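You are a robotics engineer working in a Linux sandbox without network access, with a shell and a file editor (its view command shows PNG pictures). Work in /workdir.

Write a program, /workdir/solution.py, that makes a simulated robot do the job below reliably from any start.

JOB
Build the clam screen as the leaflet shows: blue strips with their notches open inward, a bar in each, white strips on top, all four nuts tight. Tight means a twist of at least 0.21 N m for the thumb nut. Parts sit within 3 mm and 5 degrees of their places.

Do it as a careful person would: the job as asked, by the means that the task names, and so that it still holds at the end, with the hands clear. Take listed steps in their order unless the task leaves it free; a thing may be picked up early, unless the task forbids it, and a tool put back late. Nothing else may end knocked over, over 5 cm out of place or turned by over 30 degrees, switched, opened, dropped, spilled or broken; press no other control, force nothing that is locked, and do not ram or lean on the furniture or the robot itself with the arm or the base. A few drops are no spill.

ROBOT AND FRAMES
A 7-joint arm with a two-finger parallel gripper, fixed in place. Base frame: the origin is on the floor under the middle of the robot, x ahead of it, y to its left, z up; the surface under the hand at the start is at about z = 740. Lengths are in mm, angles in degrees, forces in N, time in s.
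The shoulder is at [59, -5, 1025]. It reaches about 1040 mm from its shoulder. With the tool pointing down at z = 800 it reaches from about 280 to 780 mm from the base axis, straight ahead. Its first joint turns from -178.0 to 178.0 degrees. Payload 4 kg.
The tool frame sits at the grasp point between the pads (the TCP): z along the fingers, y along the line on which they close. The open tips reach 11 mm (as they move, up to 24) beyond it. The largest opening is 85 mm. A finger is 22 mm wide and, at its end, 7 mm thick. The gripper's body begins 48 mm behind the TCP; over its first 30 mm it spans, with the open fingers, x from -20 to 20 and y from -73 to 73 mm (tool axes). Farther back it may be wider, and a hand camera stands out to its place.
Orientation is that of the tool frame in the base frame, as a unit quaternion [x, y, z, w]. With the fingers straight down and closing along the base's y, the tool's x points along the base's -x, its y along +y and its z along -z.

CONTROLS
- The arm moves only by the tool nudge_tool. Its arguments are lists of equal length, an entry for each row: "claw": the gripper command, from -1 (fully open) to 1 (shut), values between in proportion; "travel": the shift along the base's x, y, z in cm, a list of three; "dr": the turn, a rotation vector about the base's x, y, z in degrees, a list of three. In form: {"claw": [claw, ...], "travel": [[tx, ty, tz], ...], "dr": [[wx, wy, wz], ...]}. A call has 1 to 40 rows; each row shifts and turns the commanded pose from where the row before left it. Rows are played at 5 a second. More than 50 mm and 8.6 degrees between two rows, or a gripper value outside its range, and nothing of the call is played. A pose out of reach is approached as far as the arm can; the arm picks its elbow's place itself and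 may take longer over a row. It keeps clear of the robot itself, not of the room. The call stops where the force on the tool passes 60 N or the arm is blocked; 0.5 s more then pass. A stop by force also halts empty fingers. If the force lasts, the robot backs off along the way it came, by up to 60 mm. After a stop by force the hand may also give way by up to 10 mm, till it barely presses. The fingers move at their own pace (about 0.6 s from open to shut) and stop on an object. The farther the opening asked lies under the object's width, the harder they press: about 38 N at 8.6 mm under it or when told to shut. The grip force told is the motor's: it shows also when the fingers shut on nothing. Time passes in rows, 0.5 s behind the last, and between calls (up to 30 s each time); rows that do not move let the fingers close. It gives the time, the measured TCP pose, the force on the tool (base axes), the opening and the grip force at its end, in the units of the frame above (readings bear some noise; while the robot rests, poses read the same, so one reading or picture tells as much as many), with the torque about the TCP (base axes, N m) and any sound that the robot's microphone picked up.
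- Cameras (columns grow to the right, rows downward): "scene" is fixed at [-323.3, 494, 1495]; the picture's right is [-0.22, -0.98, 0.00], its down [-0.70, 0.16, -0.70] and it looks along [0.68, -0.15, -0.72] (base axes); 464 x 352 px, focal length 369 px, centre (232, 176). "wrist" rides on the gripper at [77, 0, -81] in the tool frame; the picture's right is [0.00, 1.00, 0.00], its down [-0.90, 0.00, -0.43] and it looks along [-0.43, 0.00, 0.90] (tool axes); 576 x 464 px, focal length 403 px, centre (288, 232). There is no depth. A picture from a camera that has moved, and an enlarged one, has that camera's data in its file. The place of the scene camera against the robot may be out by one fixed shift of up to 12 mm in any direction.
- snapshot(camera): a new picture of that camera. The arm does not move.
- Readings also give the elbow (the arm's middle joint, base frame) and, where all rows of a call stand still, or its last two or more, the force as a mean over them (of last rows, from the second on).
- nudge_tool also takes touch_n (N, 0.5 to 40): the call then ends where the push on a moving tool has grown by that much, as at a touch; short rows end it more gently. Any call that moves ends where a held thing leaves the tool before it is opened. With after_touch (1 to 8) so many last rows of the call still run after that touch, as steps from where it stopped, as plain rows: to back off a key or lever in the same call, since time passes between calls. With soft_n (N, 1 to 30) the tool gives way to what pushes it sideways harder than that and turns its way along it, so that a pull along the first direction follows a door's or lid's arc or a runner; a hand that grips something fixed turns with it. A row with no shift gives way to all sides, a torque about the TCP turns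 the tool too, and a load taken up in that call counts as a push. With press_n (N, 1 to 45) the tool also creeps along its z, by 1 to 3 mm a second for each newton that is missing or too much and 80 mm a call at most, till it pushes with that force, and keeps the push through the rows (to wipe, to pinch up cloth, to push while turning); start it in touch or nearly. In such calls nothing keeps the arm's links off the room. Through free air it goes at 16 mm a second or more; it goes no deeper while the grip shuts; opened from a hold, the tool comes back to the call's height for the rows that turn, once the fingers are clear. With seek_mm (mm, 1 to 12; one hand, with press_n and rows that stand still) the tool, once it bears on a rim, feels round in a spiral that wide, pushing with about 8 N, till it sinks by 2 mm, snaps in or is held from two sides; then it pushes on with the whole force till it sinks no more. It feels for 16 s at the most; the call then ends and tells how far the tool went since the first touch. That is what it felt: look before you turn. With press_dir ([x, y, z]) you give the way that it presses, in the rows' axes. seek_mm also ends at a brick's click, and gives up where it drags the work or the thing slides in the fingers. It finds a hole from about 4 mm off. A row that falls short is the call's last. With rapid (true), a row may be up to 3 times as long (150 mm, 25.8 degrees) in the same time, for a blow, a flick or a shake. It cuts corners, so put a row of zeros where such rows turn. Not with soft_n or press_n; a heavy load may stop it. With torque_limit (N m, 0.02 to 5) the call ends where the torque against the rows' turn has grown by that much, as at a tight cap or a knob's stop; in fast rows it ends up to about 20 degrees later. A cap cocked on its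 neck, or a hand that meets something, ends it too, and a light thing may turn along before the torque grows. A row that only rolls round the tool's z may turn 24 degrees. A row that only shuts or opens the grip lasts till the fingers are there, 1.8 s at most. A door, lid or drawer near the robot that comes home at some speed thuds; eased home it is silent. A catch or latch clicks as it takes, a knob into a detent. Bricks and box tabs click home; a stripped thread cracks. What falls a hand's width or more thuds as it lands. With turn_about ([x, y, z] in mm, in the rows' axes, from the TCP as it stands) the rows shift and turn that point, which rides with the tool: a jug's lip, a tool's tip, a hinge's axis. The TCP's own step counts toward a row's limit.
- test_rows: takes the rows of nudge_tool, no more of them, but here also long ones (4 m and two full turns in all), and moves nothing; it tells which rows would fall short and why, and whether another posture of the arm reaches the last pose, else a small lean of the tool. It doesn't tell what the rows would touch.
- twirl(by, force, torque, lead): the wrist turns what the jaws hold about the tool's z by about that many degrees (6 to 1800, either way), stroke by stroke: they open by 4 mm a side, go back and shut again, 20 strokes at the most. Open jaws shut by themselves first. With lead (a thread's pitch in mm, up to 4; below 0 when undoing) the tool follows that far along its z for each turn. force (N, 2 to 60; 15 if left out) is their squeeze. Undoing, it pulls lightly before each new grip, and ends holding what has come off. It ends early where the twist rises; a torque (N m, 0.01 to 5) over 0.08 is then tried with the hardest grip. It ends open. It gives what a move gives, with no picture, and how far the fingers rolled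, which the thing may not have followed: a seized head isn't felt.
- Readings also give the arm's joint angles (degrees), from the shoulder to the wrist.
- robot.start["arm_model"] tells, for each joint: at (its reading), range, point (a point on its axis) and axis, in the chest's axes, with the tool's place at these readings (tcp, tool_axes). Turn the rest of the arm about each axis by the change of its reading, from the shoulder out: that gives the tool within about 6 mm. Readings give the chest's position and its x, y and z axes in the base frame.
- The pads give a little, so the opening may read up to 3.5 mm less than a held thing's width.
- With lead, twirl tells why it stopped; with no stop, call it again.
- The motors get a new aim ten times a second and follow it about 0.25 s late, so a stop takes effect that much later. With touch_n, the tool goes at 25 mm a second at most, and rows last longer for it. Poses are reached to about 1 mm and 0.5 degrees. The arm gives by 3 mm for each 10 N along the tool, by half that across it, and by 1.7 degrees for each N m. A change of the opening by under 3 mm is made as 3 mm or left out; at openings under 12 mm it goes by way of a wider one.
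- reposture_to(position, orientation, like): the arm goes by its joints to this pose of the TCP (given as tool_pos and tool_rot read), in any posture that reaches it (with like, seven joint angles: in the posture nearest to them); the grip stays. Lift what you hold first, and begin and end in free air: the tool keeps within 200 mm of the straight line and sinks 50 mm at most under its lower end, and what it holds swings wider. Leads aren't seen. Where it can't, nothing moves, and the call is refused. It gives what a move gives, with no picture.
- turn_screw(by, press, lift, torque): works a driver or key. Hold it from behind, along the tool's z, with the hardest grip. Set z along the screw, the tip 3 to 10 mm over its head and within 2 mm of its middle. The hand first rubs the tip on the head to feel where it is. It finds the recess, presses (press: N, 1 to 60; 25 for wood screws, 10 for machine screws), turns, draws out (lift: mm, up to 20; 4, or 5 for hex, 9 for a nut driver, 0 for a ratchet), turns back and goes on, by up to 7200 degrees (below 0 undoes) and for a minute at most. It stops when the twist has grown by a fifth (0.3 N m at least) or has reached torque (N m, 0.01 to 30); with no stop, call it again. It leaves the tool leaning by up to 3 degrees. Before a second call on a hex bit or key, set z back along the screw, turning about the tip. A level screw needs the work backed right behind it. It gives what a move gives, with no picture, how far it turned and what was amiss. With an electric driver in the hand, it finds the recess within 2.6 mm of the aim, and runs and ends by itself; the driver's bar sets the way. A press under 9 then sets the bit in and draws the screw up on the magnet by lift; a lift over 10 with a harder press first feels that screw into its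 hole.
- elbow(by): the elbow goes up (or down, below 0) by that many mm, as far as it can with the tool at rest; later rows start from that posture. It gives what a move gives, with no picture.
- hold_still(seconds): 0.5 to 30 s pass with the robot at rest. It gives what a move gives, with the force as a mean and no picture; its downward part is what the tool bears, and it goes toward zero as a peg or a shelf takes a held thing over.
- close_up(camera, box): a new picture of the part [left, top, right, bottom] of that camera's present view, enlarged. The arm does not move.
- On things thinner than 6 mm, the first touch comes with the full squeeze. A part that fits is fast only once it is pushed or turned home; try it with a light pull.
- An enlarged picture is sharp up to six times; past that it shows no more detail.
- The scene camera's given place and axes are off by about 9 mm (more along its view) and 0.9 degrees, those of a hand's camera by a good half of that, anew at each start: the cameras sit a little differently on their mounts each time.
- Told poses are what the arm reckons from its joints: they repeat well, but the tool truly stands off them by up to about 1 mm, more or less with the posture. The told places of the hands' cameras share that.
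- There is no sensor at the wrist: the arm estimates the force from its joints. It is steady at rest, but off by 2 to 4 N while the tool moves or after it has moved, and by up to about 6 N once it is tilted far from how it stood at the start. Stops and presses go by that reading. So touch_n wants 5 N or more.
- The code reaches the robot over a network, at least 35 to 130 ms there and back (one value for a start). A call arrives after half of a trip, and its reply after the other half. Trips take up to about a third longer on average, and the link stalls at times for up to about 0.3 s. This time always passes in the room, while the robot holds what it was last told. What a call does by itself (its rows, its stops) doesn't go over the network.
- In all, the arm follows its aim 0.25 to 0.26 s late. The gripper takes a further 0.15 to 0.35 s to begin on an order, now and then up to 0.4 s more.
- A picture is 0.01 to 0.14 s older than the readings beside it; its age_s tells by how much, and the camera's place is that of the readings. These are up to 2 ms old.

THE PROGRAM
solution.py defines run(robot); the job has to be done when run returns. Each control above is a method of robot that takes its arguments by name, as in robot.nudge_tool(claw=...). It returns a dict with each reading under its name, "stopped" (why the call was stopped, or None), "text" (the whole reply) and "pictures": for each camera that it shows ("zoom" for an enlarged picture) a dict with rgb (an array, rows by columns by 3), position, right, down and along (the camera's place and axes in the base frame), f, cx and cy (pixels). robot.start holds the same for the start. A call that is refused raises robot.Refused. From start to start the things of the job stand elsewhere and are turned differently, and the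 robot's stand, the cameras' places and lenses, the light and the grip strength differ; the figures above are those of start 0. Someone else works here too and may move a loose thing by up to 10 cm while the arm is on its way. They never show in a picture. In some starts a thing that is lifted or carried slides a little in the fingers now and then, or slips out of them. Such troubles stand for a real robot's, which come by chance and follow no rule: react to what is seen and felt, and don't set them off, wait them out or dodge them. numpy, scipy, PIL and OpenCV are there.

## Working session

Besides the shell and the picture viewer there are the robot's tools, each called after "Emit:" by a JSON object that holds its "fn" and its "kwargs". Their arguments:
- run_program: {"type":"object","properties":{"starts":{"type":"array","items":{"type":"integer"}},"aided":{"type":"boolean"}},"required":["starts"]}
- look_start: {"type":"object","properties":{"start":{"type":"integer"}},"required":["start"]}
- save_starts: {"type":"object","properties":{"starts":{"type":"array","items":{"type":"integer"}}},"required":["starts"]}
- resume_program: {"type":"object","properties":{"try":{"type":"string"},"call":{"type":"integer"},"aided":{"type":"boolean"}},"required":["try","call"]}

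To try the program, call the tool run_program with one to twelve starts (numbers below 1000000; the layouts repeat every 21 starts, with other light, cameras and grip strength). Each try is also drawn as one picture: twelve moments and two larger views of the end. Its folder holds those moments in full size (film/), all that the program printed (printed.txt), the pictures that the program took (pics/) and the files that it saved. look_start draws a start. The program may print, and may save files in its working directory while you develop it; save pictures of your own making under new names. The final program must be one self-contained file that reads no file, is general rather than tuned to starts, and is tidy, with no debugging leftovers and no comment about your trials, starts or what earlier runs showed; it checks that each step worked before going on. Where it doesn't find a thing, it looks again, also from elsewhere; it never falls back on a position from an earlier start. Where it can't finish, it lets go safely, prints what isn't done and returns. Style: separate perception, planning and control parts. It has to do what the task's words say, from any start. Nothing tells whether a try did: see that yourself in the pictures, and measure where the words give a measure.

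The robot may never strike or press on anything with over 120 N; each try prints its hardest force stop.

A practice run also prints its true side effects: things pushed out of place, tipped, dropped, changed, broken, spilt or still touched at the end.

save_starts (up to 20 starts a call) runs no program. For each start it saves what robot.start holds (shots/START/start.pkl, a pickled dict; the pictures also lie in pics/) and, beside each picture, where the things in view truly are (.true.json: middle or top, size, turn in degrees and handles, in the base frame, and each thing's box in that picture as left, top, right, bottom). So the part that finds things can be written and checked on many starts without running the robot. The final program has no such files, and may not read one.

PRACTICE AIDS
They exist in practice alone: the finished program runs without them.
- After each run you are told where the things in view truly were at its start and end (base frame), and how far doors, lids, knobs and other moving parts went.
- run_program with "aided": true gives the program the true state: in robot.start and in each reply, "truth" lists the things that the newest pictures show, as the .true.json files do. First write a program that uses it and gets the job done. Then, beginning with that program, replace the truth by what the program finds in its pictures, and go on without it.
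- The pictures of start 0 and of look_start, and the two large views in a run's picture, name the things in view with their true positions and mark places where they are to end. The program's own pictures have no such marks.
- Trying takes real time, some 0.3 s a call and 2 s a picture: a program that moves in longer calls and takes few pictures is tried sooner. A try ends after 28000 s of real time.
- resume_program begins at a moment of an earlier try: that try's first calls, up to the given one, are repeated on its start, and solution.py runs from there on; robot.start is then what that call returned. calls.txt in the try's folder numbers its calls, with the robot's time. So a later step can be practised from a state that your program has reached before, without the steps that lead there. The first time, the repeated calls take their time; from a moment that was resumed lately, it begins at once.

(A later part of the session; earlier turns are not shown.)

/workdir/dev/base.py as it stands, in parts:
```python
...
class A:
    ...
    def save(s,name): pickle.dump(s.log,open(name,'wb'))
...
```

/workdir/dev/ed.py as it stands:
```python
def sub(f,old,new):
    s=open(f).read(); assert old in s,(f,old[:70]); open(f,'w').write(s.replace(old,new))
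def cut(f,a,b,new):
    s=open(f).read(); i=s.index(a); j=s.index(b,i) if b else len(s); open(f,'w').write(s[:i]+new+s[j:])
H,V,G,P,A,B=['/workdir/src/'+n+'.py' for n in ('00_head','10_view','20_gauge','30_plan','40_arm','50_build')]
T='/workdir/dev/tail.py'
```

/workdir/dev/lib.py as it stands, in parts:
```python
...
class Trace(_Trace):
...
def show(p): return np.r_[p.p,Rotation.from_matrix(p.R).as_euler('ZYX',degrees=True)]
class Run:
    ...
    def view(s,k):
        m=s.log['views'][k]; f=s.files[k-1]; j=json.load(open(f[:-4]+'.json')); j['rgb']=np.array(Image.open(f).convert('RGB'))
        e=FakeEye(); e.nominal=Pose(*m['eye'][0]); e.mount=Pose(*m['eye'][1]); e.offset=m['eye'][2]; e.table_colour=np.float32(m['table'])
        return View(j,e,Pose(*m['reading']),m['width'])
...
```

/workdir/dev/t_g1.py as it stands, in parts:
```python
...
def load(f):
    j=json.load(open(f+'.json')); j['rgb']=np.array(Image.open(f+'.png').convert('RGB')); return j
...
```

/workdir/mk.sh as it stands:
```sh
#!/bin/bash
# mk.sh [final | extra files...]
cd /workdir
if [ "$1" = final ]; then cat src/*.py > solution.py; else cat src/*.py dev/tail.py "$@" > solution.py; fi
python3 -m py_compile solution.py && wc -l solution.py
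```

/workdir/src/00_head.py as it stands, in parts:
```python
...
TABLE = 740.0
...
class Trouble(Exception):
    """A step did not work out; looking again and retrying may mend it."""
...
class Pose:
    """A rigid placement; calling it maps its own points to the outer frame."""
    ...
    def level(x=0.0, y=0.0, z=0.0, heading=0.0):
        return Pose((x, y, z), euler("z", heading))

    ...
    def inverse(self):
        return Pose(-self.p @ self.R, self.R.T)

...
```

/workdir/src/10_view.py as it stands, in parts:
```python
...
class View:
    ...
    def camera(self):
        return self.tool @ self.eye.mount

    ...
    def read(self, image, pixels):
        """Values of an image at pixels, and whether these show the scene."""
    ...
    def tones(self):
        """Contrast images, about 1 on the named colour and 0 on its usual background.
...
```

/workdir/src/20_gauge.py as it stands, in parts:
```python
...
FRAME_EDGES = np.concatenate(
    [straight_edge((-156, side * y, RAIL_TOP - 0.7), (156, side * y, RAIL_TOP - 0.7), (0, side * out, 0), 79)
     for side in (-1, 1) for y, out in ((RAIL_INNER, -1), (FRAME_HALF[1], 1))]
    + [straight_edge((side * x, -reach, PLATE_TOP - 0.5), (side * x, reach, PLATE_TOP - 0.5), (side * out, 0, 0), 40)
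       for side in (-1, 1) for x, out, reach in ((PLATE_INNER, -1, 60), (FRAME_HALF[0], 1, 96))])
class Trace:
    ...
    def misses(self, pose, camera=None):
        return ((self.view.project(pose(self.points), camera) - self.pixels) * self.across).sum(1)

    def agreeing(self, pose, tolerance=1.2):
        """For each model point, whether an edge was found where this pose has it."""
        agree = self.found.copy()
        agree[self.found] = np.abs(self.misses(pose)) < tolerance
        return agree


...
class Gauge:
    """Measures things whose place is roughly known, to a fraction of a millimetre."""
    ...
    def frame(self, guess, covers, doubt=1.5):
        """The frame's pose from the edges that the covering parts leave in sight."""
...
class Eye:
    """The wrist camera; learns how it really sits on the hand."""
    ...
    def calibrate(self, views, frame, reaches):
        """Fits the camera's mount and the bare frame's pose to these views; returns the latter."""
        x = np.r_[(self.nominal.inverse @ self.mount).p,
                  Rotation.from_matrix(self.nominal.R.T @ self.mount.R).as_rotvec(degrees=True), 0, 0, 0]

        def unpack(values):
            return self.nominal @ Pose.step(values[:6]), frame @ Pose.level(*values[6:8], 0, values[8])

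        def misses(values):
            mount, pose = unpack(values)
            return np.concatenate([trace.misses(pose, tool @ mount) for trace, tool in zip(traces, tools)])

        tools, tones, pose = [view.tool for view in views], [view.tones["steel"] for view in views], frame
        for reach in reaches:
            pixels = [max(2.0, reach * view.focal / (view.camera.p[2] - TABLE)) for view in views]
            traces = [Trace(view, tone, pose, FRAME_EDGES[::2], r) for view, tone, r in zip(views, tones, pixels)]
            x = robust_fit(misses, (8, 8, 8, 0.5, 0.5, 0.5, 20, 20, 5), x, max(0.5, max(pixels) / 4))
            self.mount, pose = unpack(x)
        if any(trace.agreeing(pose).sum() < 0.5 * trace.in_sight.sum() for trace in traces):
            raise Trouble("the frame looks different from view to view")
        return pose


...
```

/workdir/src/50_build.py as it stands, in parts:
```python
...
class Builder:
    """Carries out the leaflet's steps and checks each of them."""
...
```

```bash
cd /workdir && cat src/40_arm.py; sed -n 1,266p src/30_plan.py
```

```text
# ------------------------------------------------------------------- control

class Arm:
    """Plays poses on the robot, and keeps track of the pose that it is commanded to."""

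    ROWS = 40
    TOUCH = 8.0

    def __init__(self, robot):
        self.robot = robot
        self.opening, self.holding = FULL_OPENING, False
        self._read(robot.start)

    def _read(self, reply, aim=None):
        self.pose = Pose(reply["tool_pos"], Rotation.from_quat(reply["tool_rot"]).as_matrix())
        self.width, self.joints = reply["width"], reply["joint angles"]
        self.aim = self.pose if aim is None or reply["stopped"] else aim
        return reply

    def _rows(self, poses, openings):
        path = [self.aim] + poses
        return {"claw": [1 - 2 * opening / FULL_OPENING for opening in openings],
                "travel": [((b.p - a.p) / 10).tolist() for a, b in zip(path, poses)],
                "dr": [a.turn_to(b).tolist() for a, b in zip(path, poses)]}

    def _play(self, poses, openings=None, **options):
        """Runs through the poses, a row each; returns why it was stopped, if it was."""
        openings = openings or [self.opening] * len(poses)
        self.holding &= openings[-1] == 0
        for k in range(0, len(poses), self.ROWS):
            path, grips = poses[k:k + self.ROWS], openings[k:k + self.ROWS]
            stopped = self._read(self.robot.nudge_tool(**self._rows(path, grips), **options), path[-1])["stopped"]
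            self.opening = grips[-1]
            if (self.holding and self.width < 5) or "left the tool" in (stopped or ""):
                self.holding = False
                raise Slip("the part slipped out of the fingers")
            if stopped:
                return stopped
        return None

    @staticmethod
    def _line(start, goal, pace):
        count = max(np.linalg.norm(goal.p - start.p) / pace, np.linalg.norm(start.turn_to(goal)) / 7.5, 1)
        return [start.toward(goal, share) for share in np.linspace(0, 1, int(np.ceil(count)) + 1)[1:]]

    def passes(self, poses):
        """Whether the robot can follow these poses without reaching a joint's end or meeting its own body."""
        poses = poses[::-1][::len(poses) // self.ROWS + 1][::-1]
        return "fall short" not in self.robot.test_rows(**self._rows(poses, [self.opening] * len(poses)))["text"]

    def follow(self, poses, opening=None):
        """Moves through free air and comes to rest; a new opening is taken at carrying height."""
        poses = self._line(self.aim, poses[0], 45) + poses[1:] + poses[-1:] * 2
        high = np.maximum.accumulate([pose.p[2] > TRANSIT - 2 for pose in poses])
        stopped = self._play(poses, [opening if up and opening is not None else self.opening for up in high])
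        miss, turn = np.linalg.norm(self.pose.p - self.aim.p), np.linalg.norm(self.aim.turn_to(self.pose))
        self.aim = self.aim.toward(self.pose, 1.0 if miss > 2 or turn > 0.6 else 0.3)
        if stopped:
            raise Trouble(f"the arm was stopped: {stopped}")
        if miss > 12 or turn > 5:
            raise Shortfall("the arm fell short of its goal")

    def move(self, goal, pace=40.0):
        self.follow(self._line(self.aim, goal, pace))

    def rise(self, height, pace=25.0):
        self.move(self.aim.moved(height * UP), pace)

    def settle(self, goal, mark=(0, 0, 0)):
        """Brings this point of the tool exactly to goal; always from above, because of the joints' friction."""
        above = goal.moved(8 * UP)
        for _ in range(5):
            self.follow(self._line(self.aim, above, 40) + self._line(above, goal, 4))
            if span(self.pose(mark), goal(mark)) < 0.55 and np.abs(self.pose.turn_to(goal)).max() < 0.2:
                return

    def feel(self, *goals, pace=4.0, force=TOUCH):
        """Moves gently through these poses; returns whether a touch ended the move."""
        poses = [pose for a, b in zip((self.aim,) + goals, goals) for pose in self._line(a, b, pace)]
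        return bool(self._play(poses, touch_n=force))

    def lower_to(self, height, pace=4.0, force=TOUCH):
        return self.feel(self.aim.at_height(height), pace=pace, force=force)

    def seek(self, radius):
        """Presses down and feels round for a hole."""
        self._play([self.aim] * 4, press_n=9, seek_mm=radius, press_dir=[0, 0, -1])
        self.aim = self.pose

    def circle(self):
        """Moves in widening rounds, bearing down so slightly that the thing below isn't dragged along."""
        low = self.aim.moved(-1.2 * UP)
        rounds = np.linspace(0.7, 3.0, 36)[:, None] * unit(36.0 * np.arange(36))
        self._play([low.moved(shift) for shift in rounds] + [low] * 3)

    def sway(self, reach):
        """Presses down lightly while the hand goes to and fro by this level vector."""
        shares = np.r_[0, 0:3, 3, 3:-3:-1, -3, -3:1, 0] / 3
        self._play([self.aim.moved(share * reach) for share in shares], press_n=8, press_dir=[0, 0, -1])
        self.aim = self.pose

    def grip(self, opening):
        """Opens or shuts the fingers; returns their width."""
        self._play([self.aim], [opening])
        self.holding = opening == 0 and self.width > 5
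        return self.width

    @property
    def contorted(self):
        """Whether the elbow has wandered aside or the wrist has flipped."""
        return abs(self.joints[2]) > 35 or self.joints[5] < 0

    def straighten(self, joints):
        """Takes the posture nearest to these joint angles, if the robot finds a way; the tool ends where it is."""
        with contextlib.suppress(self.robot.Refused):
            self._read(self.robot.reposture_to(position=self.aim.p.tolist(), like=joints.tolist(),
                                               orientation=Rotation.from_matrix(self.aim.R).as_quat().tolist()))

    def twirl(self, torque):
        """Screws a nut on for some strokes; returns the turn and whether the torque was reached."""
        reply = self._read(self.robot.twirl(by=1800, lead=THREAD, torque=torque))
        self.opening = self.width
        return abs(reply["fingers rolled"]), "torque asked for" in (reply["stopped"] or "")


# ------------------------------------------------------------------ planning

TRANSIT = TABLE + 105.0
HOVER = 26.0
OPENINGS = {"blue": (40, 34, 30), "white": (40, 34, 30), "bar": (24, 20), "nut": (44, 38)}
MARKS = {"blue": (STUD_X, 15.2), "white": (STUD_X, 10.0), "bar": (91.5, 10.0)}
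PITCHES = (0, -7, 7, -14, 14, -20, 20)
ROLLS = {"blue": (0, -7, 7), "white": (0, -7, 7), "bar": (0, -8, 8, -15, 15), "nut": (0,)}
SWING = (-30, -20, -10, 0, 15, 25, 35, 45, 55)
TIPPING, TIPPING_OPENING = 66.0, 44.0
ROOM = {"blue": 24.0, "white": 24.0, "bar": 40.0, "nut": 24.0}
ROOM_SLACK = 10.0
TIP_HEIGHT = {"blue": 2.7, "white": 2.5, "bar": -0.7, "nut": 5.5}

SURVEY = ([(azimuth, 560, 1290, 0, 34, 0) for azimuth in (96, 68, 40, 12, -16, -44)]
          + [(azimuth, 455, 1200, 0, 8, 0) for azimuth in (-40, -6, 28, 62, 96)])


def seats():
    """All places to fill, in the frame's axes and in the leaflet's order."""
    rails = [Part(kind, Pose((0, side * STUD_Y, SEAT[kind])), side * (kind == "blue"))
             for kind in ("blue", "white") for side in (1, -1)]
    bars = [Part("bar", Pose.level(x, 0, SEAT["bar"], 90)) for x in NOTCHES]
    nuts = [Part("nut", Pose((x * STUD_X, y * STUD_Y, STUD_TOP - NUT_ENTRY)))
            for x, y in ((1, 1), (-1, -1), (-1, 1), (1, -1))]
    return rails[:2] + bars + rails[2:] + nuts


def beside(seat):
    """Where a held part waits so that one picture shows both it and the frame, in the frame's axes."""
    inward = -np.sign(seat.pose.p[1]) * np.array([0.0, 1.0, 0.0])
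    shift = {"bar": (25, 0), "nut": (-40, 0)}.get(seat.kind, (25, 45))
    return seat.pose.moved(shift[0] * seat.pose.R[:, 0] + shift[1] * inward).at_height(STUD_TOP + 12)


def squared(kind, pick):
    """The tool in a part's axes, once the pads of a rolled hand have turned the part square to themselves."""
    axis = Pose(SIZE[kind][2] / 2 * UP)
    return axis @ Pose(R=euler("x", -hand_angles(pick)[2])) @ axis.inverse @ pick


def finger_points(opening):
    inner, tip = opening / 2, fingertip(opening)
    levels = ((tip, 0), (tip, 7), (tip / 2, 10), (0, 0), (-8, 14), (-16, 23), (-25, 32), (-36, 36))
    return np.vstack([lattice((-11, 0, 11), (-inner - y, inner + y), z) for z, y in levels])


HAND_BODY = np.vstack([
    lattice((-20, 20), np.linspace(-73, 73, 7), (-48, -78)),
    lattice((55, 80, 102), (-25, 0, 25), (-68, -112)),
    *[50 * unit(np.arange(0.0, 360.0, 30.0)) - depth * UP for depth in (100, 160, 220, 300)]])


def frame_boxes(frame):
    boxes = end_plates(frame)
    for half in (frame, frame @ Pose.level(heading=180)):
        boxes.append(Box(half, (-FRAME_HALF[0], RAIL_INNER, 0), (*FRAME_HALF, RAIL_TOP)))
        boxes += [Box(half @ Pose((x, STUD_Y, 0)), (-4, -4, 0), (4, 4, STUD_TOP)) for x in (-STUD_X, STUD_X)]
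    return boxes


def leaflet_boxes(leaflet):
    board = leaflet @ Pose(R=euler("y", np.degrees(np.arctan2(LEAFLET_DEPTH, LEAFLET_TOP))))
    return [Box(board, (0, -LEAFLET_HALF, 0), (80, LEAFLET_HALF, np.hypot(LEAFLET_DEPTH, LEAFLET_TOP))),
            Box(leaflet, (0, -LEAFLET_HALF, 0), (LEAFLET_DEPTH + 20, LEAFLET_HALF, 12))]


def swept(frame, goal, margin=0.0):
    """The areas that the frame covers on its way to goal."""
    return [frame_area(frame.toward(goal, share), margin) for share in np.linspace(0, 1, 5)]


def cheapest_first(options):
    """The possible ones of some (cost, ...) options, in order."""
    return sorted((option for option in options if option[0] < np.inf), key=lambda option: option[0])


ROBOT_BASE = Box(Pose(), (-200, -80, 0), (125, 240, 1100))


@dataclass
class Grasp:
    """How to take a part and where it then goes; sight, pick and hold are the tool in the part's axes."""
    part: Part
    sight: Pose
    pick: Pose
    hold: Pose
    opening: float
    seat: Part


class Reach:
    """What the arm can do, from its link lengths, with the elbow up."""

    def __init__(self, start):
        model = start["arm_model"]
        points = np.array(model["point"] + [model["tcp"]]) + start["chest position"]
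        self.shoulder = np.r_[points[0, :2], points[1, 2]]
        self.upper, self.fore, self.hand = np.linalg.norm(points[[3, 5, 7]] - points[[1, 3, 5]], axis=1)
        self.shortfalls = []

    def azimuth(self, point):
        return bearing(point - self.shoulder)

    def joints(self, tool):
        """The joint angles for a pose, or None if the wrist is too far or too near."""
        wrist = tool((0, 0, -self.hand)) - self.shoulder
        distance, radial = np.linalg.norm(wrist), unit(bearing(wrist))
        if not 280 < distance < self.upper + self.fore - 12:
            return None
        rise = np.arcsin(wrist[2] / distance) + np.arccos(
            (self.upper ** 2 + distance ** 2 - self.fore ** 2) / (2 * self.upper * distance))
        upper, sideways = np.cos(rise) * radial + np.sin(rise) * UP, np.cross(UP, radial)
        forearm = (wrist - self.upper * upper) / self.fore
        x, y, z = tool.R.T
        return np.degrees([np.arctan2(radial[1], radial[0]), np.pi / 2 - rise, 0, np.arccos(upper @ forearm),
                           np.arctan2(z @ sideways, z @ np.cross(sideways, forearm)), np.arccos(z @ forearm),
                           np.arctan2(y @ forearm, x @ forearm)])

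    def excess(self, joints):
        """By how many degrees a posture goes beyond what the arm follows reliably."""
        if joints is None:
            return 60.0
        lean, swing, bend = joints[1], abs(joints[4]), joints[5]
        return max(0.0, (10 - lean) / 4, swing - 65, 12 - bend, bend - 108)

    def effort(self, tool):
        """How awkward a pose is: 0 when easy, more where the arm has fallen short, infinite when out of reach."""
        joints = self.joints(tool)
        if self.excess(joints) > 0:
            return np.inf
        elbow, swing, bend, twist = np.abs(joints[3:])
        strain = (ramp(elbow, 36, 21) + ramp(elbow, 130, 140) + ramp(swing, 30, 65) + ramp(bend, 30, 12)
                  + ramp(twist, 135, 180) + ramp(twist, 110, 150) * ramp(bend, 80, 100))
        failures = sum(np.linalg.norm(tool.p - other.p) < 90 and np.linalg.norm(tool.turn_to(other)) < 25
                       for other in self.shortfalls)
        return float(2 * strain + twist / 200 + 5 * failures)

    def effort_over(self, tool):
        """The effort of a pose or of the one at carrying height over it, whichever is more."""
        return max(self.effort(tool), self.effort(tool.at_height(TRANSIT)))

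    def stance(self, tool, twist_near=0.0):
        """(azimuth, radius, height, twist, pitch, roll) of a pose."""
        azimuth = self.azimuth(tool.p)
        heading, pitch, roll = hand_angles(tool)
        twist = twist_near + wrap(heading - azimuth - twist_near)
        return np.array([azimuth, span(tool.p, self.shoulder), tool.p[2], twist, pitch, roll])

    def pose(self, stance):
        azimuth, radius, height, twist, pitch, roll = stance
        return hand_pose(self.shoulder + radius * unit(azimuth), azimuth + twist, pitch, roll).at_height(height)


class Planner:
    """Chooses viewpoints, grasps, routes and resting places that are in reach and clear."""

    def __init__(self, scene, eye, reach):
        self.scene, self.eye, self.reach = scene, eye, reach
        self.failed_picks = []

    def obstacles(self, but=None):
        scene, boxes = self.scene, [ROBOT_BASE]
        if scene.leaflet:
            boxes += leaflet_boxes(scene.leaflet)
        if scene.frame:
            boxes += frame_boxes(scene.frame) + [part.box for part in scene.covers]
        return boxes + [part.box for part in scene.loose if part is not but]

    def clearance(self, tools, opening, held=None, but=None, boxes=None):
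        own = np.vstack([HAND_BODY, finger_points(opening)] + ([held.outline(count=21)] if held else []))
        points = np.vstack([tool(own) for tool in tools])
        return min(box.distance(points) for box in boxes or self.obstacles(but))

    def pinches_frame(self, tool, opening):
        """Whether one of the frame's thin end plates would stand between the fingers."""
        jaw = tool(lattice((-11, 0, 11), np.linspace(-opening / 2, opening / 2, 15), fingertip(opening)))
        return any(plate.distance(jaw) < 0 for plate in end_plates(self.scene.frame))

    # routes

    def routes(self, start, wrist_angle, goal, opening, held):
        """Ways from start to goal, up to carrying height, round the robot and down; the clear ones or the best."""
        a = self.reach.stance(start, wrist_angle)
        b = self.reach.stance(goal, a[3])
        if abs(b[3]) > 185:
            b = self.reach.stance(goal)
        first, last = (np.r_[s[:2], max(s[2], TRANSIT), s[3:]] for s in (a, b))
        wanted = min(12.0, self.clearance([self.reach.pose(s) for s in (first, last)], opening, held) - 1)
        rated = []
        for via in self._detours(first, last, held):
            poses = self._through([first, *via, last])
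            merit = min(wanted, self.clearance(poses, opening, held))
            merit -= 5 * max(self.reach.excess(self.reach.joints(pose)) for pose in poses[1:] or poses)
            rated.append((merit, self._through([a, first, *via, last, b])[1:] or [goal]))
            if merit >= wanted:
                yield rated[-1][1]
        rated.sort(key=lambda item: -item[0])
        yield from (route for merit, route in rated if rated[0][0] - 3 < merit < wanted)

    @staticmethod
    def _detours(first, last, held):
        yield []
        for height, radius in ((0, 520), (0, 450), (0, 380), (0, 600), (TABLE + 200, 480), (TABLE + 330, 520)):
            out, back = (np.r_[s[0], radius, max(s[2], height), s[3], s[4:] * bool(held)] for s in (first, last))
            yield [out, back]
            yield [out, np.r_[out[:3], back[3:]], back]
            yield [out, np.r_[back[:3], out[3:]], back]
            yield [np.r_[out[:3], back[3:]]]

    def _through(self, stances):
        poses = [self.reach.pose(stances[0])]
        for a, b in zip(stances, stances[1:]):
            azimuth, radius, height, twist, pitch, roll = b - a
            length = np.linalg.norm((np.radians(azimuth) * max(a[1], b[1]), radius, height))
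            count = int(np.ceil(max(length / 42, np.hypot(azimuth + twist, np.hypot(pitch, roll)) / 7.5) - 1e-3))
            poses += [self.reach.pose(a + (b - a) * k / count) for k in range(1, count + 1)]
        return poses

    # viewpoints

    def viewpoint(self, points, distance, heading, slants=(), held=None):
        """A pose that shows these points, or else their middle part, with little turning from heading.

        It looks down from above, or aslant along one of the level directions in slants.
        """
        middle = (points.min(0) + points.max(0)) / 2
        for share in (1.0, 0.85, 0.7, 0.5):
            options = self._viewpoints(middle, share * (points - middle), distance, heading, slants)
            for _, tool in cheapest_first(options):
                if self.clearance([tool], FULL_OPENING, held) > 20:
                    return tool
        raise Trouble("there is no place to look from")

    def _viewpoints(self, middle, offsets, distance, heading, slants):
        asides = (0, -0.4, 0.4) if slants else (0,)
        for turn, pitch, aside in itertools.product(range(-180, 180, 20), range(-25, 46, 10), asides):
            hand = hand_pose((0, 0, 0), heading + turn, pitch)
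            camera = hand @ self.eye.mount
            ray = camera.R @ (aside, -0.19, 1) / np.linalg.norm((aside, 0.19, 1))
            slant = min((4 * abs(ray @ way - 0.42) for way in slants), default=np.hypot(*ray[:2]))
            for farther in (1.0, 1.2, 1.45):
                tool = hand.moved(middle - farther * distance * ray - camera.p)
                local = (tool @ self.eye.mount).inverse(middle + offsets)
                right, down = (local[:, :2] / local[:, 2:]).T
                if np.abs(right).max() < 0.62 and -0.52 < down.min() and down.max() < 0.15:
                    yield self.reach.effort(tool) + 3 * slant + 2 * farther + abs(turn) / 250, tool
                    break

    def calibration_poses(self):
        """Poses that show the frame's corners from close by; the handiest with the hand turned different ways."""
        corners = self.scene.frame(lattice((-STUD_X + 20, STUD_X - 20), (-STUD_Y + 15, STUD_Y - 15), RAIL_TOP))
        handiest = min(corners, key=lambda point: abs(span(point, self.reach.shoulder) - 470))
        ways = ((0, 220, 15), (-100, 190, 10), (-100, 135, 0), (100, 135, 0), (100, 190, 10))
        others = sorted(corners, key=lambda point: span(point, handiest))[1:]
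        looks, poses = [(handiest, *way) for way in ways] + [(corner, 0, 180, 15) for corner in others], []
        for corner, twist, distance, pitch in looks:
            hand = hand_pose((0, 0, 0), self.reach.azimuth(corner) + twist, pitch)
            camera = hand @ self.eye.mount
            tool = hand.moved(corner - distance * camera.R @ (0, -0.15, 0.99) - camera.p)
            tool = tool.at_height(max(tool.p[2], TRANSIT))
            if self.reach.effort(tool) < np.inf and self.clearance([tool], FULL_OPENING) > 15:
                poses.append(tool)
        return poses

    def upright(self, point, heading):
```

```bash
cd /workdir && grep -H "near the robot" runs/*/log.txt | grep nudge | cut -c1-260; grep -l "near the robot" runs/*/printed.txt; for s in 8114 8123 8109; do python3 -c "
import json;j=json.load(open('runs/057_start$s/pics/000_scene.json'));print($s,j['position'],j['along'])"; done; ls runs/057_start8114/film
```

```text
runs/052_start6022/log.txt:  770.7 c345      . nudge 9  [163.2, 409.4, 927.9] F [2.0, -0.7, -0.4] w 85.1 q [94, 27, 18, 96, 1, 64, -125] stopped in row 7: the arm was blocked (arm near the robot's body); the commanded pose is now the measured one {'stops so fa
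runs/057_start8114/log.txt:   37.4 c35     . nudge 9  [84.6, 454.0, 1199.9] F [0.7, -0.3, -0.3] w 85.3 q [78, 16, -14, 61, 5, 96, -3] stopped in row 7: the arm was blocked (arm near the robot's body); the commanded pose is now the measured one {'stops so far':
runs/057_start8114/printed.txt
8114 [-37.4, 330.1, 1903.4] [0.3028, 0.071, -0.9504]
8123 [718.2, -299.1, 1622.0] [-0.1609, 0.607, -0.7782]
8109 [187.9, 135.9, 1855.4] [0.2054, 0.1338, -0.9695]
00_0s.png
01_5s.png
02_5s.png
03_11s.png
04_16s.png
05_21s.png
06_21s.png
07_28s.png
08_33s.png
09_39s.png
10_39s.png
11_39s.png
```

View /workdir/runs/057_start8114/film.png

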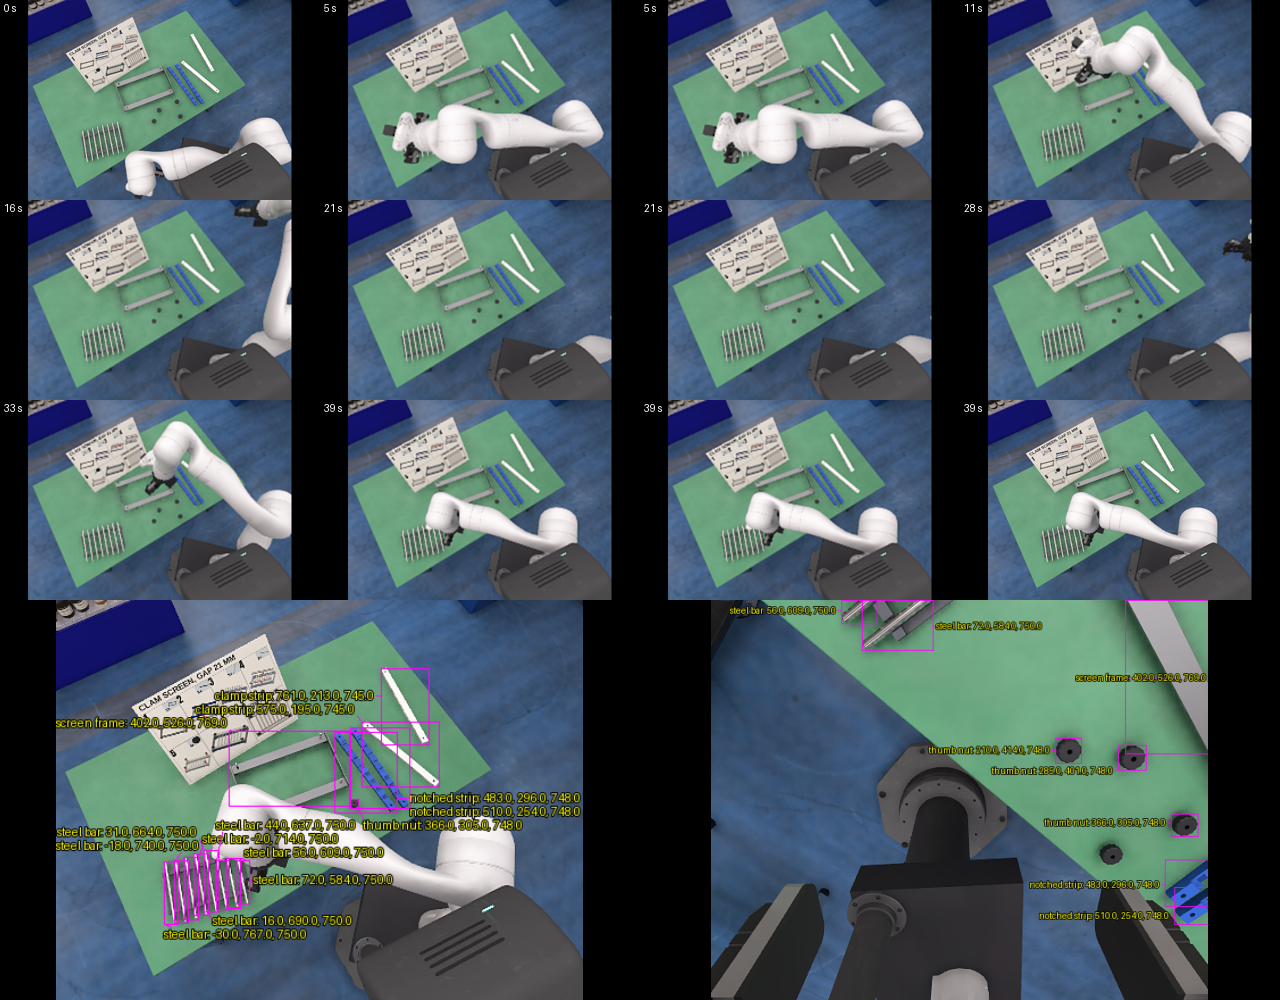

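```bash
cd /workdir && python3 - <<'E'
import glob,os
from PIL import Image, ImageDraw
seen={}
for d in sorted(glob.glob('runs/05[0-7]_*')):
    fs=[f for f in sorted(glob.glob(d+'/pics/*_wrist.png'))]
    if len(fs)>11: seen[d.split('start')[1]]=fs[11]
print(len(seen))
W,H,n=190,153,10
S=Image.new('RGB',(W*n,H*((len(seen)+n-1)//n)))
for k,(s,f) in enumerate(seen.items()):
    im=Image.open(f).convert('RGB').crop((100,160,476,464)).resize((W,H)).point(lambda v:int(255*(v/255)**.6)); ImageDraw.Draw(im).text((3,3),s,fill=(255,255,0)); S.paste(im,(k%n*W,k//n*H))
S.save('/tmp/a.png')
E
```

```text
69
```

View /tmp/a.png

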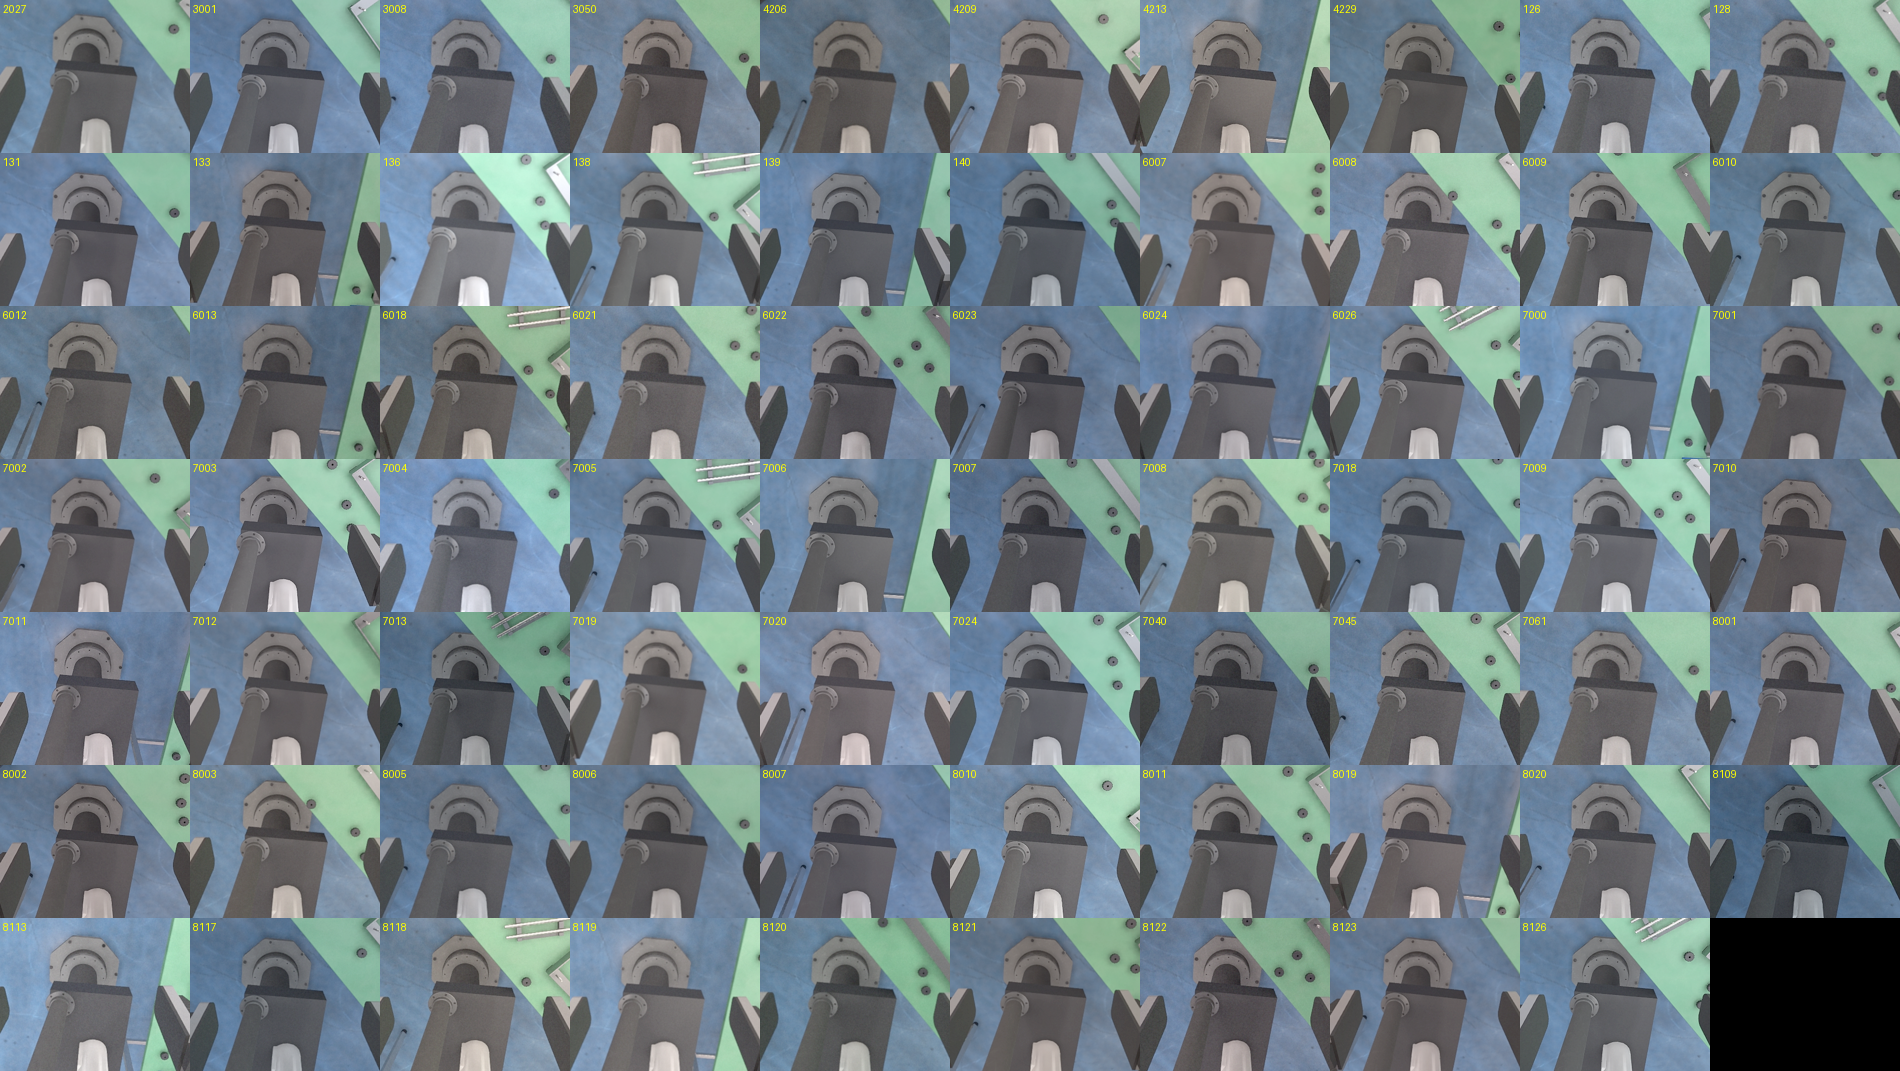

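```bash
cd /workdir && cat > /tmp/c.py <<'E'
import sys,re; sys.path.insert(0,'dev')
from lib import *
for s in ('8123','8120','8118'):
    r=Run('057_start'+s); n=max(r.log['views']); L=open(r.d+'/log.txt').read()
    f=[float(x) for x in re.findall(r'= calibrate pic\d+ \[([^\]]*)\]',L)[-1].split()]
    views=[r.view(k) for k in range(12,n+1)]; e=views[-1].eye
    for v in views: v.eye=e
    pose=Eye.calibrate(e,views,Pose.level(*f[:3],f[3]),(4,2,1))
    for v in views:
        t=Trace(v,v.tones['steel'],pose,FRAME_EDGES[::2],max(2.0,v.focal/(v.camera.p[2]-TABLE))); w=Trace(v,v.tones['steel'],pose,FRAME_EDGES[::2],8)
        try: g=show(pose.inverse@Gauge(v).frame(pose,[]))[[0,1,3]]
        except Trouble as x: g=x
        print(s,t.in_sight.sum(),[round(float(t.agreeing(pose,tol).sum()/t.in_sight.sum()),2) for tol in (1.2,2,9)],np.percentile(np.abs(w.misses(pose)),[50,90]),g)
E
python3 /tmp/c.py 2>&1 | grep -v Warn
```

```text
8123 238 [1.0, 1.0, 1.0] [0.24 0.65] [ 0.05 -0.11  0.03]
8123 71 [0.72, 1.0, 1.0] [0.97 1.49] [-0.75  0.57 -0.09]
8123 56 [0.8, 1.0, 1.0] [0.73 1.29] [ 0.07 -0.34 -0.06]
8123 65 [0.98, 0.98, 0.98] [0.45 0.84] [-0.21 -0.09 -0.07]
8123 92 [0.92, 1.0, 1.0] [0.22 1.11] [0.3  0.01 0.03]
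8123 89 [0.92, 1.0, 1.0] [0.35 1.12] [ 0.34 -0.09  0.01]
8123 94 [0.98, 1.0, 1.0] [0.55 0.99] [-0.18  0.36 -0.05]
8123 54 [0.76, 0.98, 1.0] [0.19 1.69] [-0.68 -0.07 -0.09]
8123 85 [0.99, 1.0, 1.0] [0.25 0.53] [ 0.01 -0.05 -0.01]
8120 238 [0.98, 1.0, 1.0] [0.23 0.73] [ 0.04 -0.12 -0.01]
8120 59 [0.98, 1.0, 1.0] [0.31 0.79] [-0.26  0.12  0.02]
8120 60 [0.97, 1.0, 1.0] [0.28 0.7 ] [-0.1  -0.27  0.08]
8120 51 [0.73, 1.0, 1.0] [0.76 1.52] [-0.5  -0.17  0.06]
8120 95 [0.89, 0.98, 0.98] [0.42 1.06] [ 0.3  -0.04  0.03]
8120 83 [0.98, 0.98, 0.98] [0.32 0.63] [-0.07 -0.18  0.03]
8120 72 [0.97, 1.0, 1.0] [0.43 0.88] [-0.2   0.04  0.07]
8120 58 [0.91, 1.0, 1.0] [0.8  1.21] [0.16 0.49 0.06]
8120 90 [1.0, 1.0, 1.0] [0.31 0.76] [ 0.12 -0.04  0.05]
8118 238 [0.98, 0.98, 0.98] [0.21 0.5 ] [-0.02 -0.08 -0.  ]
8118 61 [1.0, 1.0, 1.0] [0.15 0.31] [ 0.03 -0.01 -0.01]
8118 86 [0.98, 0.98, 0.98] [0.22 0.46] [0.11 0.01 0.  ]
8118 98 [0.99, 0.99, 0.99] [0.32 0.64] [-0.11 -0.05 -0.03]
8118 55 [0.85, 1.0, 1.0] [0.52 1.27] [ 0.41 -0.13 -0.04]
8118 64 [1.0, 1.0, 1.0] [0.2  0.53] [-0.11 -0.03 -0.03]
8118 73 [1.0, 1.0, 1.0] [0.22 0.46] [0.06 0.07 0.02]
8118 91 [0.99, 0.99, 0.99] [0.25 0.62] [-0.06  0.07  0.  ]
```

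```bash
cd /workdir && python3 - <<'E'
import sys; sys.path.insert(0,'dev')
from ed import *
sub(G,"if any(trace.agreeing(pose).sum() < 0.5 * trace.in_sight.sum() for trace in traces):","if any(trace.agreeing(pose, 2.0).sum() < 0.5 * trace.in_sight.sum() for trace in traces):")
sub(P,"for azimuth in (-40, -6, 28, 62, 96)]","for azimuth in (-40, -6, 28, 62, 86)]")
sub(A,'''        if stopped:
            raise Trouble(f"the arm was stopped: {stopped}")
        if miss > 12 or turn > 5:
''','''        if stopped and "robot's body" not in stopped:
            raise Trouble(f"the arm was stopped: {stopped}")
        if stopped or miss > 12 or turn > 5:
''')
E
cat runs/0[2345]*/log.txt | grep " \. nudge" | grep -o "stopped in row.*\|ended .*" | sed 's/[0-9.]\+/N/g; s/{.*//' | cut -c1-150 | sort | uniq -c | sort -rn | head -20; grep -h "? test" runs/05*/log.txt | sed 's/.*? test//; s/[0-9.]\+/N/g' | cut -c1-170 | sort | uniq -c | sort -rn | head
```

```text
    483 stopped in row N: the force on the tool changed by as much as was asked; the commanded pose now lies on the ro 
    376 stopped in row N: the force on the tool changed by as much as was asked; the commanded pose now lies on the r 
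     31 stopped in row N: the held thing left the tool; the commanded pose is now the measured one 
     29 stopped in row N: it sank and bears again, or is held from two sides; the commanded pose is now the measured o 
      6 stopped in row N: the force on the tool passed its limit at N N (the readings are from after the stop); the  
      2 stopped in row N: the arm was blocked (arm near the robot's body); the commanded pose is now the measured one 
      3  would fall short: row N, N, N, N, N, N, N (row N: joint N at its end (N is at the shoulder); short by N mm and N degrees; another posture of the arm reaches the last pos
      2  would fall short: row N, N, N, N, N, N, N, N (row N: joint N at its end (N is at the shoulder); short by N mm and N degrees; another posture of the arm reaches the last 
      1  would fall short: row N, N, N, N, N, N, N, N, N, N (row N: joint N at its end (N is at the shoulder); short by N mm and N degrees; another posture of the arm reaches the
      1  would fall short: row N, N, N, N, N, N (row N: joint N at its end (N is at the shoulder); short by N mm and N degrees; another posture of the arm reaches the last pose)
```

```bash
cd /workdir && cat > /tmp/xd.py <<'E'

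_b = Builder.build
def _build(self):
    del self.todo[1:]
    _b(self)
Builder.build = _build
E
./mk.sh /tmp/xd.py
```

```text
2399 solution.py
```

Emit:
{"fn": "run_program", "kwargs": {"starts": [8114,8005,8010,8011], "aided": true}}

```text
start 8114: the program ran to its end; ended at 191 s after 111 calls; force stops 0; side effects: none; picture: runs/058_start8114/film.png
truly, at the start (base frame, mm): screen frame middle [402.0, 526.0, 769.0], turned -54.0 degrees; steel bar middle [-30.0, 767.0, 750.0], turned -60.0 degrees; steel bar middle [-18.0, 740.0, 750.0], turned -60.0 degrees; steel bar middle [-2.0, 714.0, 750.0], turned -60.0 degrees; steel bar middle [16.0, 690.0, 750.0], turned -60.0 degrees; steel bar middle [31.0, 664.0, 750.0], turned -60.0 degrees; steel bar middle [44.0, 637.0, 750.0], turned -60.0 degrees; steel bar middle [56.0, 609.0, 750.0], turned -60.0 degrees; steel bar middle [72.0, 584.0, 750.0], turned -60.0 degrees; notched strip middle [483.0, 296.0, 748.0], turned 47.0 degrees; clamp strip middle [575.0, 195.0, 745.0], turned -120.0 degrees; notched strip middle [510.0, 254.0, 748.0], turned 44.0 degrees; clamp strip middle [761.0, 213.0, 745.0], turned 37.0 degrees; thumb nut middle [366.0, 305.0, 748.0], turned 74.0 degrees; thumb nut middle [285.0, 401.0, 748.0], turned 76.0 degrees; thumb nut middle [210.0, 414.0, 748.0], turned -39.0 degrees
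truly, at the end (base frame, mm): screen frame middle [378.0, 511.0, 769.0], turned -34.0 degrees; steel bar middle [-30.0, 767.0, 750.0], turned -60.0 degrees; steel bar middle [-18.0, 740.0, 750.0], turned -60.0 degrees; steel bar middle [-2.0, 714.0, 750.0], turned -60.0 degrees; steel bar middle [16.0, 690.0, 750.0], turned -60.0 degrees; steel bar middle [31.0, 664.0, 750.0], turned -60.0 degrees; steel bar middle [44.0, 637.0, 750.0], turned -60.0 degrees; steel bar middle [56.0, 609.0, 750.0], turned -60.0 degrees; steel bar middle [72.0, 584.0, 750.0], turned -60.0 degrees; notched strip middle [331.0, 439.0, 768.0], turned 146.0 degrees; clamp strip middle [575.0, 195.0, 745.0], turned -120.0 degrees; notched strip middle [510.0, 254.0, 748.0], turned 44.0 degrees; clamp strip middle [761.0, 213.0, 745.0], turned 37.0 degrees; thumb nut middle [366.0, 305.0, 748.0], turned 74.0 degrees; thumb nut middle [285.0, 401.0, 748.0], turned 76.0 degrees; thumb nut middle [210.0, 414.0, 748.0], turned -39.0 degrees
troubles: 0

start 8005: the program ran to its end; ended at 168 s after 104 calls; force stops 0; side effects: none; picture: runs/058_start8005/film.png
truly, at the start (base frame, mm): screen frame middle [452.0, 437.0, 769.0], turned -45.0 degrees; steel bar middle [199.0, 780.0, 750.0], turned -62.0 degrees; steel bar middle [211.0, 752.0, 750.0], turned -62.0 degrees; steel bar middle [226.0, 727.0, 750.0], turned -62.0 degrees; steel bar middle [243.0, 702.0, 750.0], turned -62.0 degrees; steel bar middle [258.0, 676.0, 750.0], turned -62.0 degrees; steel bar middle [270.0, 648.0, 750.0], turned -62.0 degrees; steel bar middle [282.0, 620.0, 750.0], turned -62.0 degrees; steel bar middle [297.0, 595.0, 750.0], turned -62.0 degrees; notched strip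 middle [639.0, 258.0, 748.0], turned 49.0 degrees; clamp strip middle [701.0, 171.0, 745.0], turned 46.0 degrees; notched strip middle [662.0, 194.0, 748.0], turned 44.0 degrees; clamp strip middle [763.0, 100.0, 745.0], turned 52.0 degrees; thumb nut middle [290.0, 353.0, 748.0], turned -142.0 degrees; thumb nut middle [205.0, 468.0, 748.0], turned 107.0 degrees; thumb nut middle [436.0, 202.0, 748.0], turned 89.0 degrees
truly, at the end (base frame, mm): screen frame middle [451.0, 437.0, 769.0], turned -45.0 degrees; steel bar middle [199.0, 780.0, 750.0], turned -62.0 degrees; steel bar middle [211.0, 752.0, 750.0], turned -62.0 degrees; steel bar middle [226.0, 727.0, 750.0], turned -62.0 degrees; steel bar middle [243.0, 702.0, 750.0], turned -62.0 degrees; steel bar middle [258.0, 676.0, 750.0], turned -62.0 degrees; steel bar middle [270.0, 648.0, 750.0], turned -62.0 degrees; steel bar middle [282.0, 620.0, 750.0], turned -62.0 degrees; steel bar middle [297.0, 595.0, 750.0], turned -62.0 degrees; notched strip middle [603.0, 294.0, 748.0], turned 49.0 degrees; clamp strip middle [701.0, 171.0, 745.0], turned 46.0 degrees; notched strip middle [391.0, 377.0, 768.0], turned 135.0 degrees; clamp strip middle [763.0, 100.0, 745.0], turned 52.0 degrees; thumb nut middle [290.0, 353.0, 748.0], turned -142.0 degrees; thumb nut middle [205.0, 468.0, 748.0], turned 107.0 degrees; thumb nut middle [436.0, 202.0, 748.0], turned 89.0 degrees
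Trying again with 1 parts to go: no blue strip where it should be.
troubles: 1

start 8010: the program ran to its end; ended at 142 s after 90 calls; force stops 0; side effects: none; picture: runs/058_start8010/film.png
truly, at the start (base frame, mm): screen frame middle [439.0, 386.0, 769.0], turned -130.0 degrees; steel bar middle [113.0, 683.0, 750.0], turned -35.0 degrees; steel bar middle [136.0, 663.0, 750.0], turned -35.0 degrees; steel bar middle [161.0, 648.0, 750.0], turned -35.0 degrees; steel bar middle [188.0, 633.0, 750.0], turned -35.0 degrees; steel bar middle [213.0, 617.0, 750.0], turned -35.0 degrees; steel bar middle [236.0, 598.0, 750.0], turned -35.0 degrees; steel bar middle [260.0, 578.0, 750.0], turned -35.0 degrees; steel bar middle [285.0, 563.0, 750.0], turned -35.0 degrees; notched strip middle [603.0, 284.0, 748.0], turned 54.0 degrees; clamp strip middle [660.0, 115.0, 745.0], turned 48.0 degrees; notched strip middle [632.0, 171.0, 748.0], turned 45.0 degrees; clamp strip middle [765.0, 37.0, 745.0], turned -145.0 degrees; thumb nut middle [148.0, 485.0, 748.0], turned -91.0 degrees; thumb nut middle [496.0, 108.0, 748.0], turned -113.0 degrees; thumb nut middle [184.0, 413.0, 748.0], turned -154.0 degrees
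truly, at the end (base frame, mm): screen frame middle [439.0, 386.0, 769.0], turned -130.0 degrees; steel bar middle [113.0, 683.0, 750.0], turned -35.0 degrees; steel bar middle [136.0, 663.0, 750.0], turned -35.0 degrees; steel bar middle [161.0, 648.0, 750.0], turned -35.0 degrees; steel bar middle [188.0, 633.0, 750.0], turned -35.0 degrees; steel bar middle [213.0, 617.0, 750.0], turned -35.0 degrees; steel bar middle [236.0, 598.0, 750.0], turned -35.0 degrees; steel bar middle [260.0, 578.0, 750.0], turned -35.0 degrees; steel bar middle [285.0, 563.0, 750.0], turned -35.0 degrees; notched strip middle [373.0, 441.0, 768.0], turned 50.0 degrees; notched strip middle [632.0, 171.0, 748.0], turned 45.0 degrees; clamp strip middle [765.0, 37.0, 745.0], turned -145.0 degrees; thumb nut middle [148.0, 485.0, 748.0], turned -91.0 degrees; thumb nut middle [496.0, 108.0, 748.0], turned -113.0 degrees; thumb nut middle [184.0, 413.0, 748.0], turned -154.0 degrees; thumb nut middle [357.0, 171.0, 748.0], turned -143.0 degrees
troubles: 0

start 8011: the program ran to its end; ended at 154 s after 98 calls; force stops 0; side effects: none; picture: runs/058_start8011/film.png
truly, at the start (base frame, mm): screen frame middle [388.0, 371.0, 769.0], turned -47.0 degrees; steel bar middle [83.0, 682.0, 750.0], turned -23.0 degrees; steel bar middle [109.0, 668.0, 750.0], turned -23.0 degrees; steel bar middle [137.0, 657.0, 750.0], turned -23.0 degrees; steel bar middle [166.0, 648.0, 750.0], turned -23.0 degrees; steel bar middle [194.0, 637.0, 750.0], turned -23.0 degrees; steel bar middle [220.0, 622.0, 750.0], turned -23.0 degrees; steel bar middle [247.0, 608.0, 750.0], turned -23.0 degrees; steel bar middle [275.0, 598.0, 750.0], turned -23.0 degrees; notched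 strip middle [499.0, 195.0, 748.0], turned 47.0 degrees; clamp strip middle [572.0, 97.0, 745.0], turned 38.0 degrees; notched strip middle [509.0, 133.0, 748.0], turned 47.0 degrees; clamp strip middle [725.0, 31.0, 745.0], turned 57.0 degrees; thumb nut middle [212.0, 329.0, 748.0], turned -146.0 degrees; thumb nut middle [151.0, 440.0, 748.0], turned 177.0 degrees; thumb nut middle [348.0, 206.0, 748.0], turned 77.0 degrees
truly, at the end (base frame, mm): screen frame middle [388.0, 371.0, 769.0], turned -47.0 degrees; steel bar middle [83.0, 682.0, 750.0], turned -23.0 degrees; steel bar middle [109.0, 668.0, 750.0], turned -23.0 degrees; steel bar middle [137.0, 657.0, 750.0], turned -23.0 degrees; steel bar middle [166.0, 648.0, 750.0], turned -23.0 degrees; steel bar middle [194.0, 637.0, 750.0], turned -23.0 degrees; steel bar middle [220.0, 622.0, 750.0], turned -23.0 degrees; steel bar middle [247.0, 608.0, 750.0], turned -23.0 degrees; steel bar middle [275.0, 598.0, 750.0], turned -23.0 degrees; notched strip middle [499.0, 195.0, 748.0], turned 47.0 degrees; clamp strip middle [572.0, 97.0, 745.0], turned 38.0 degrees; notched strip middle [327.0, 312.0, 768.0], turned 133.0 degrees; clamp strip middle [725.0, 31.0, 745.0], turned 57.0 degrees; thumb nut middle [212.0, 329.0, 748.0], turned -146.0 degrees; thumb nut middle [151.0, 440.0, 748.0], turned 177.0 degrees; thumb nut middle [348.0, 206.0, 748.0], turned 77.0 degrees
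troubles: 0
```

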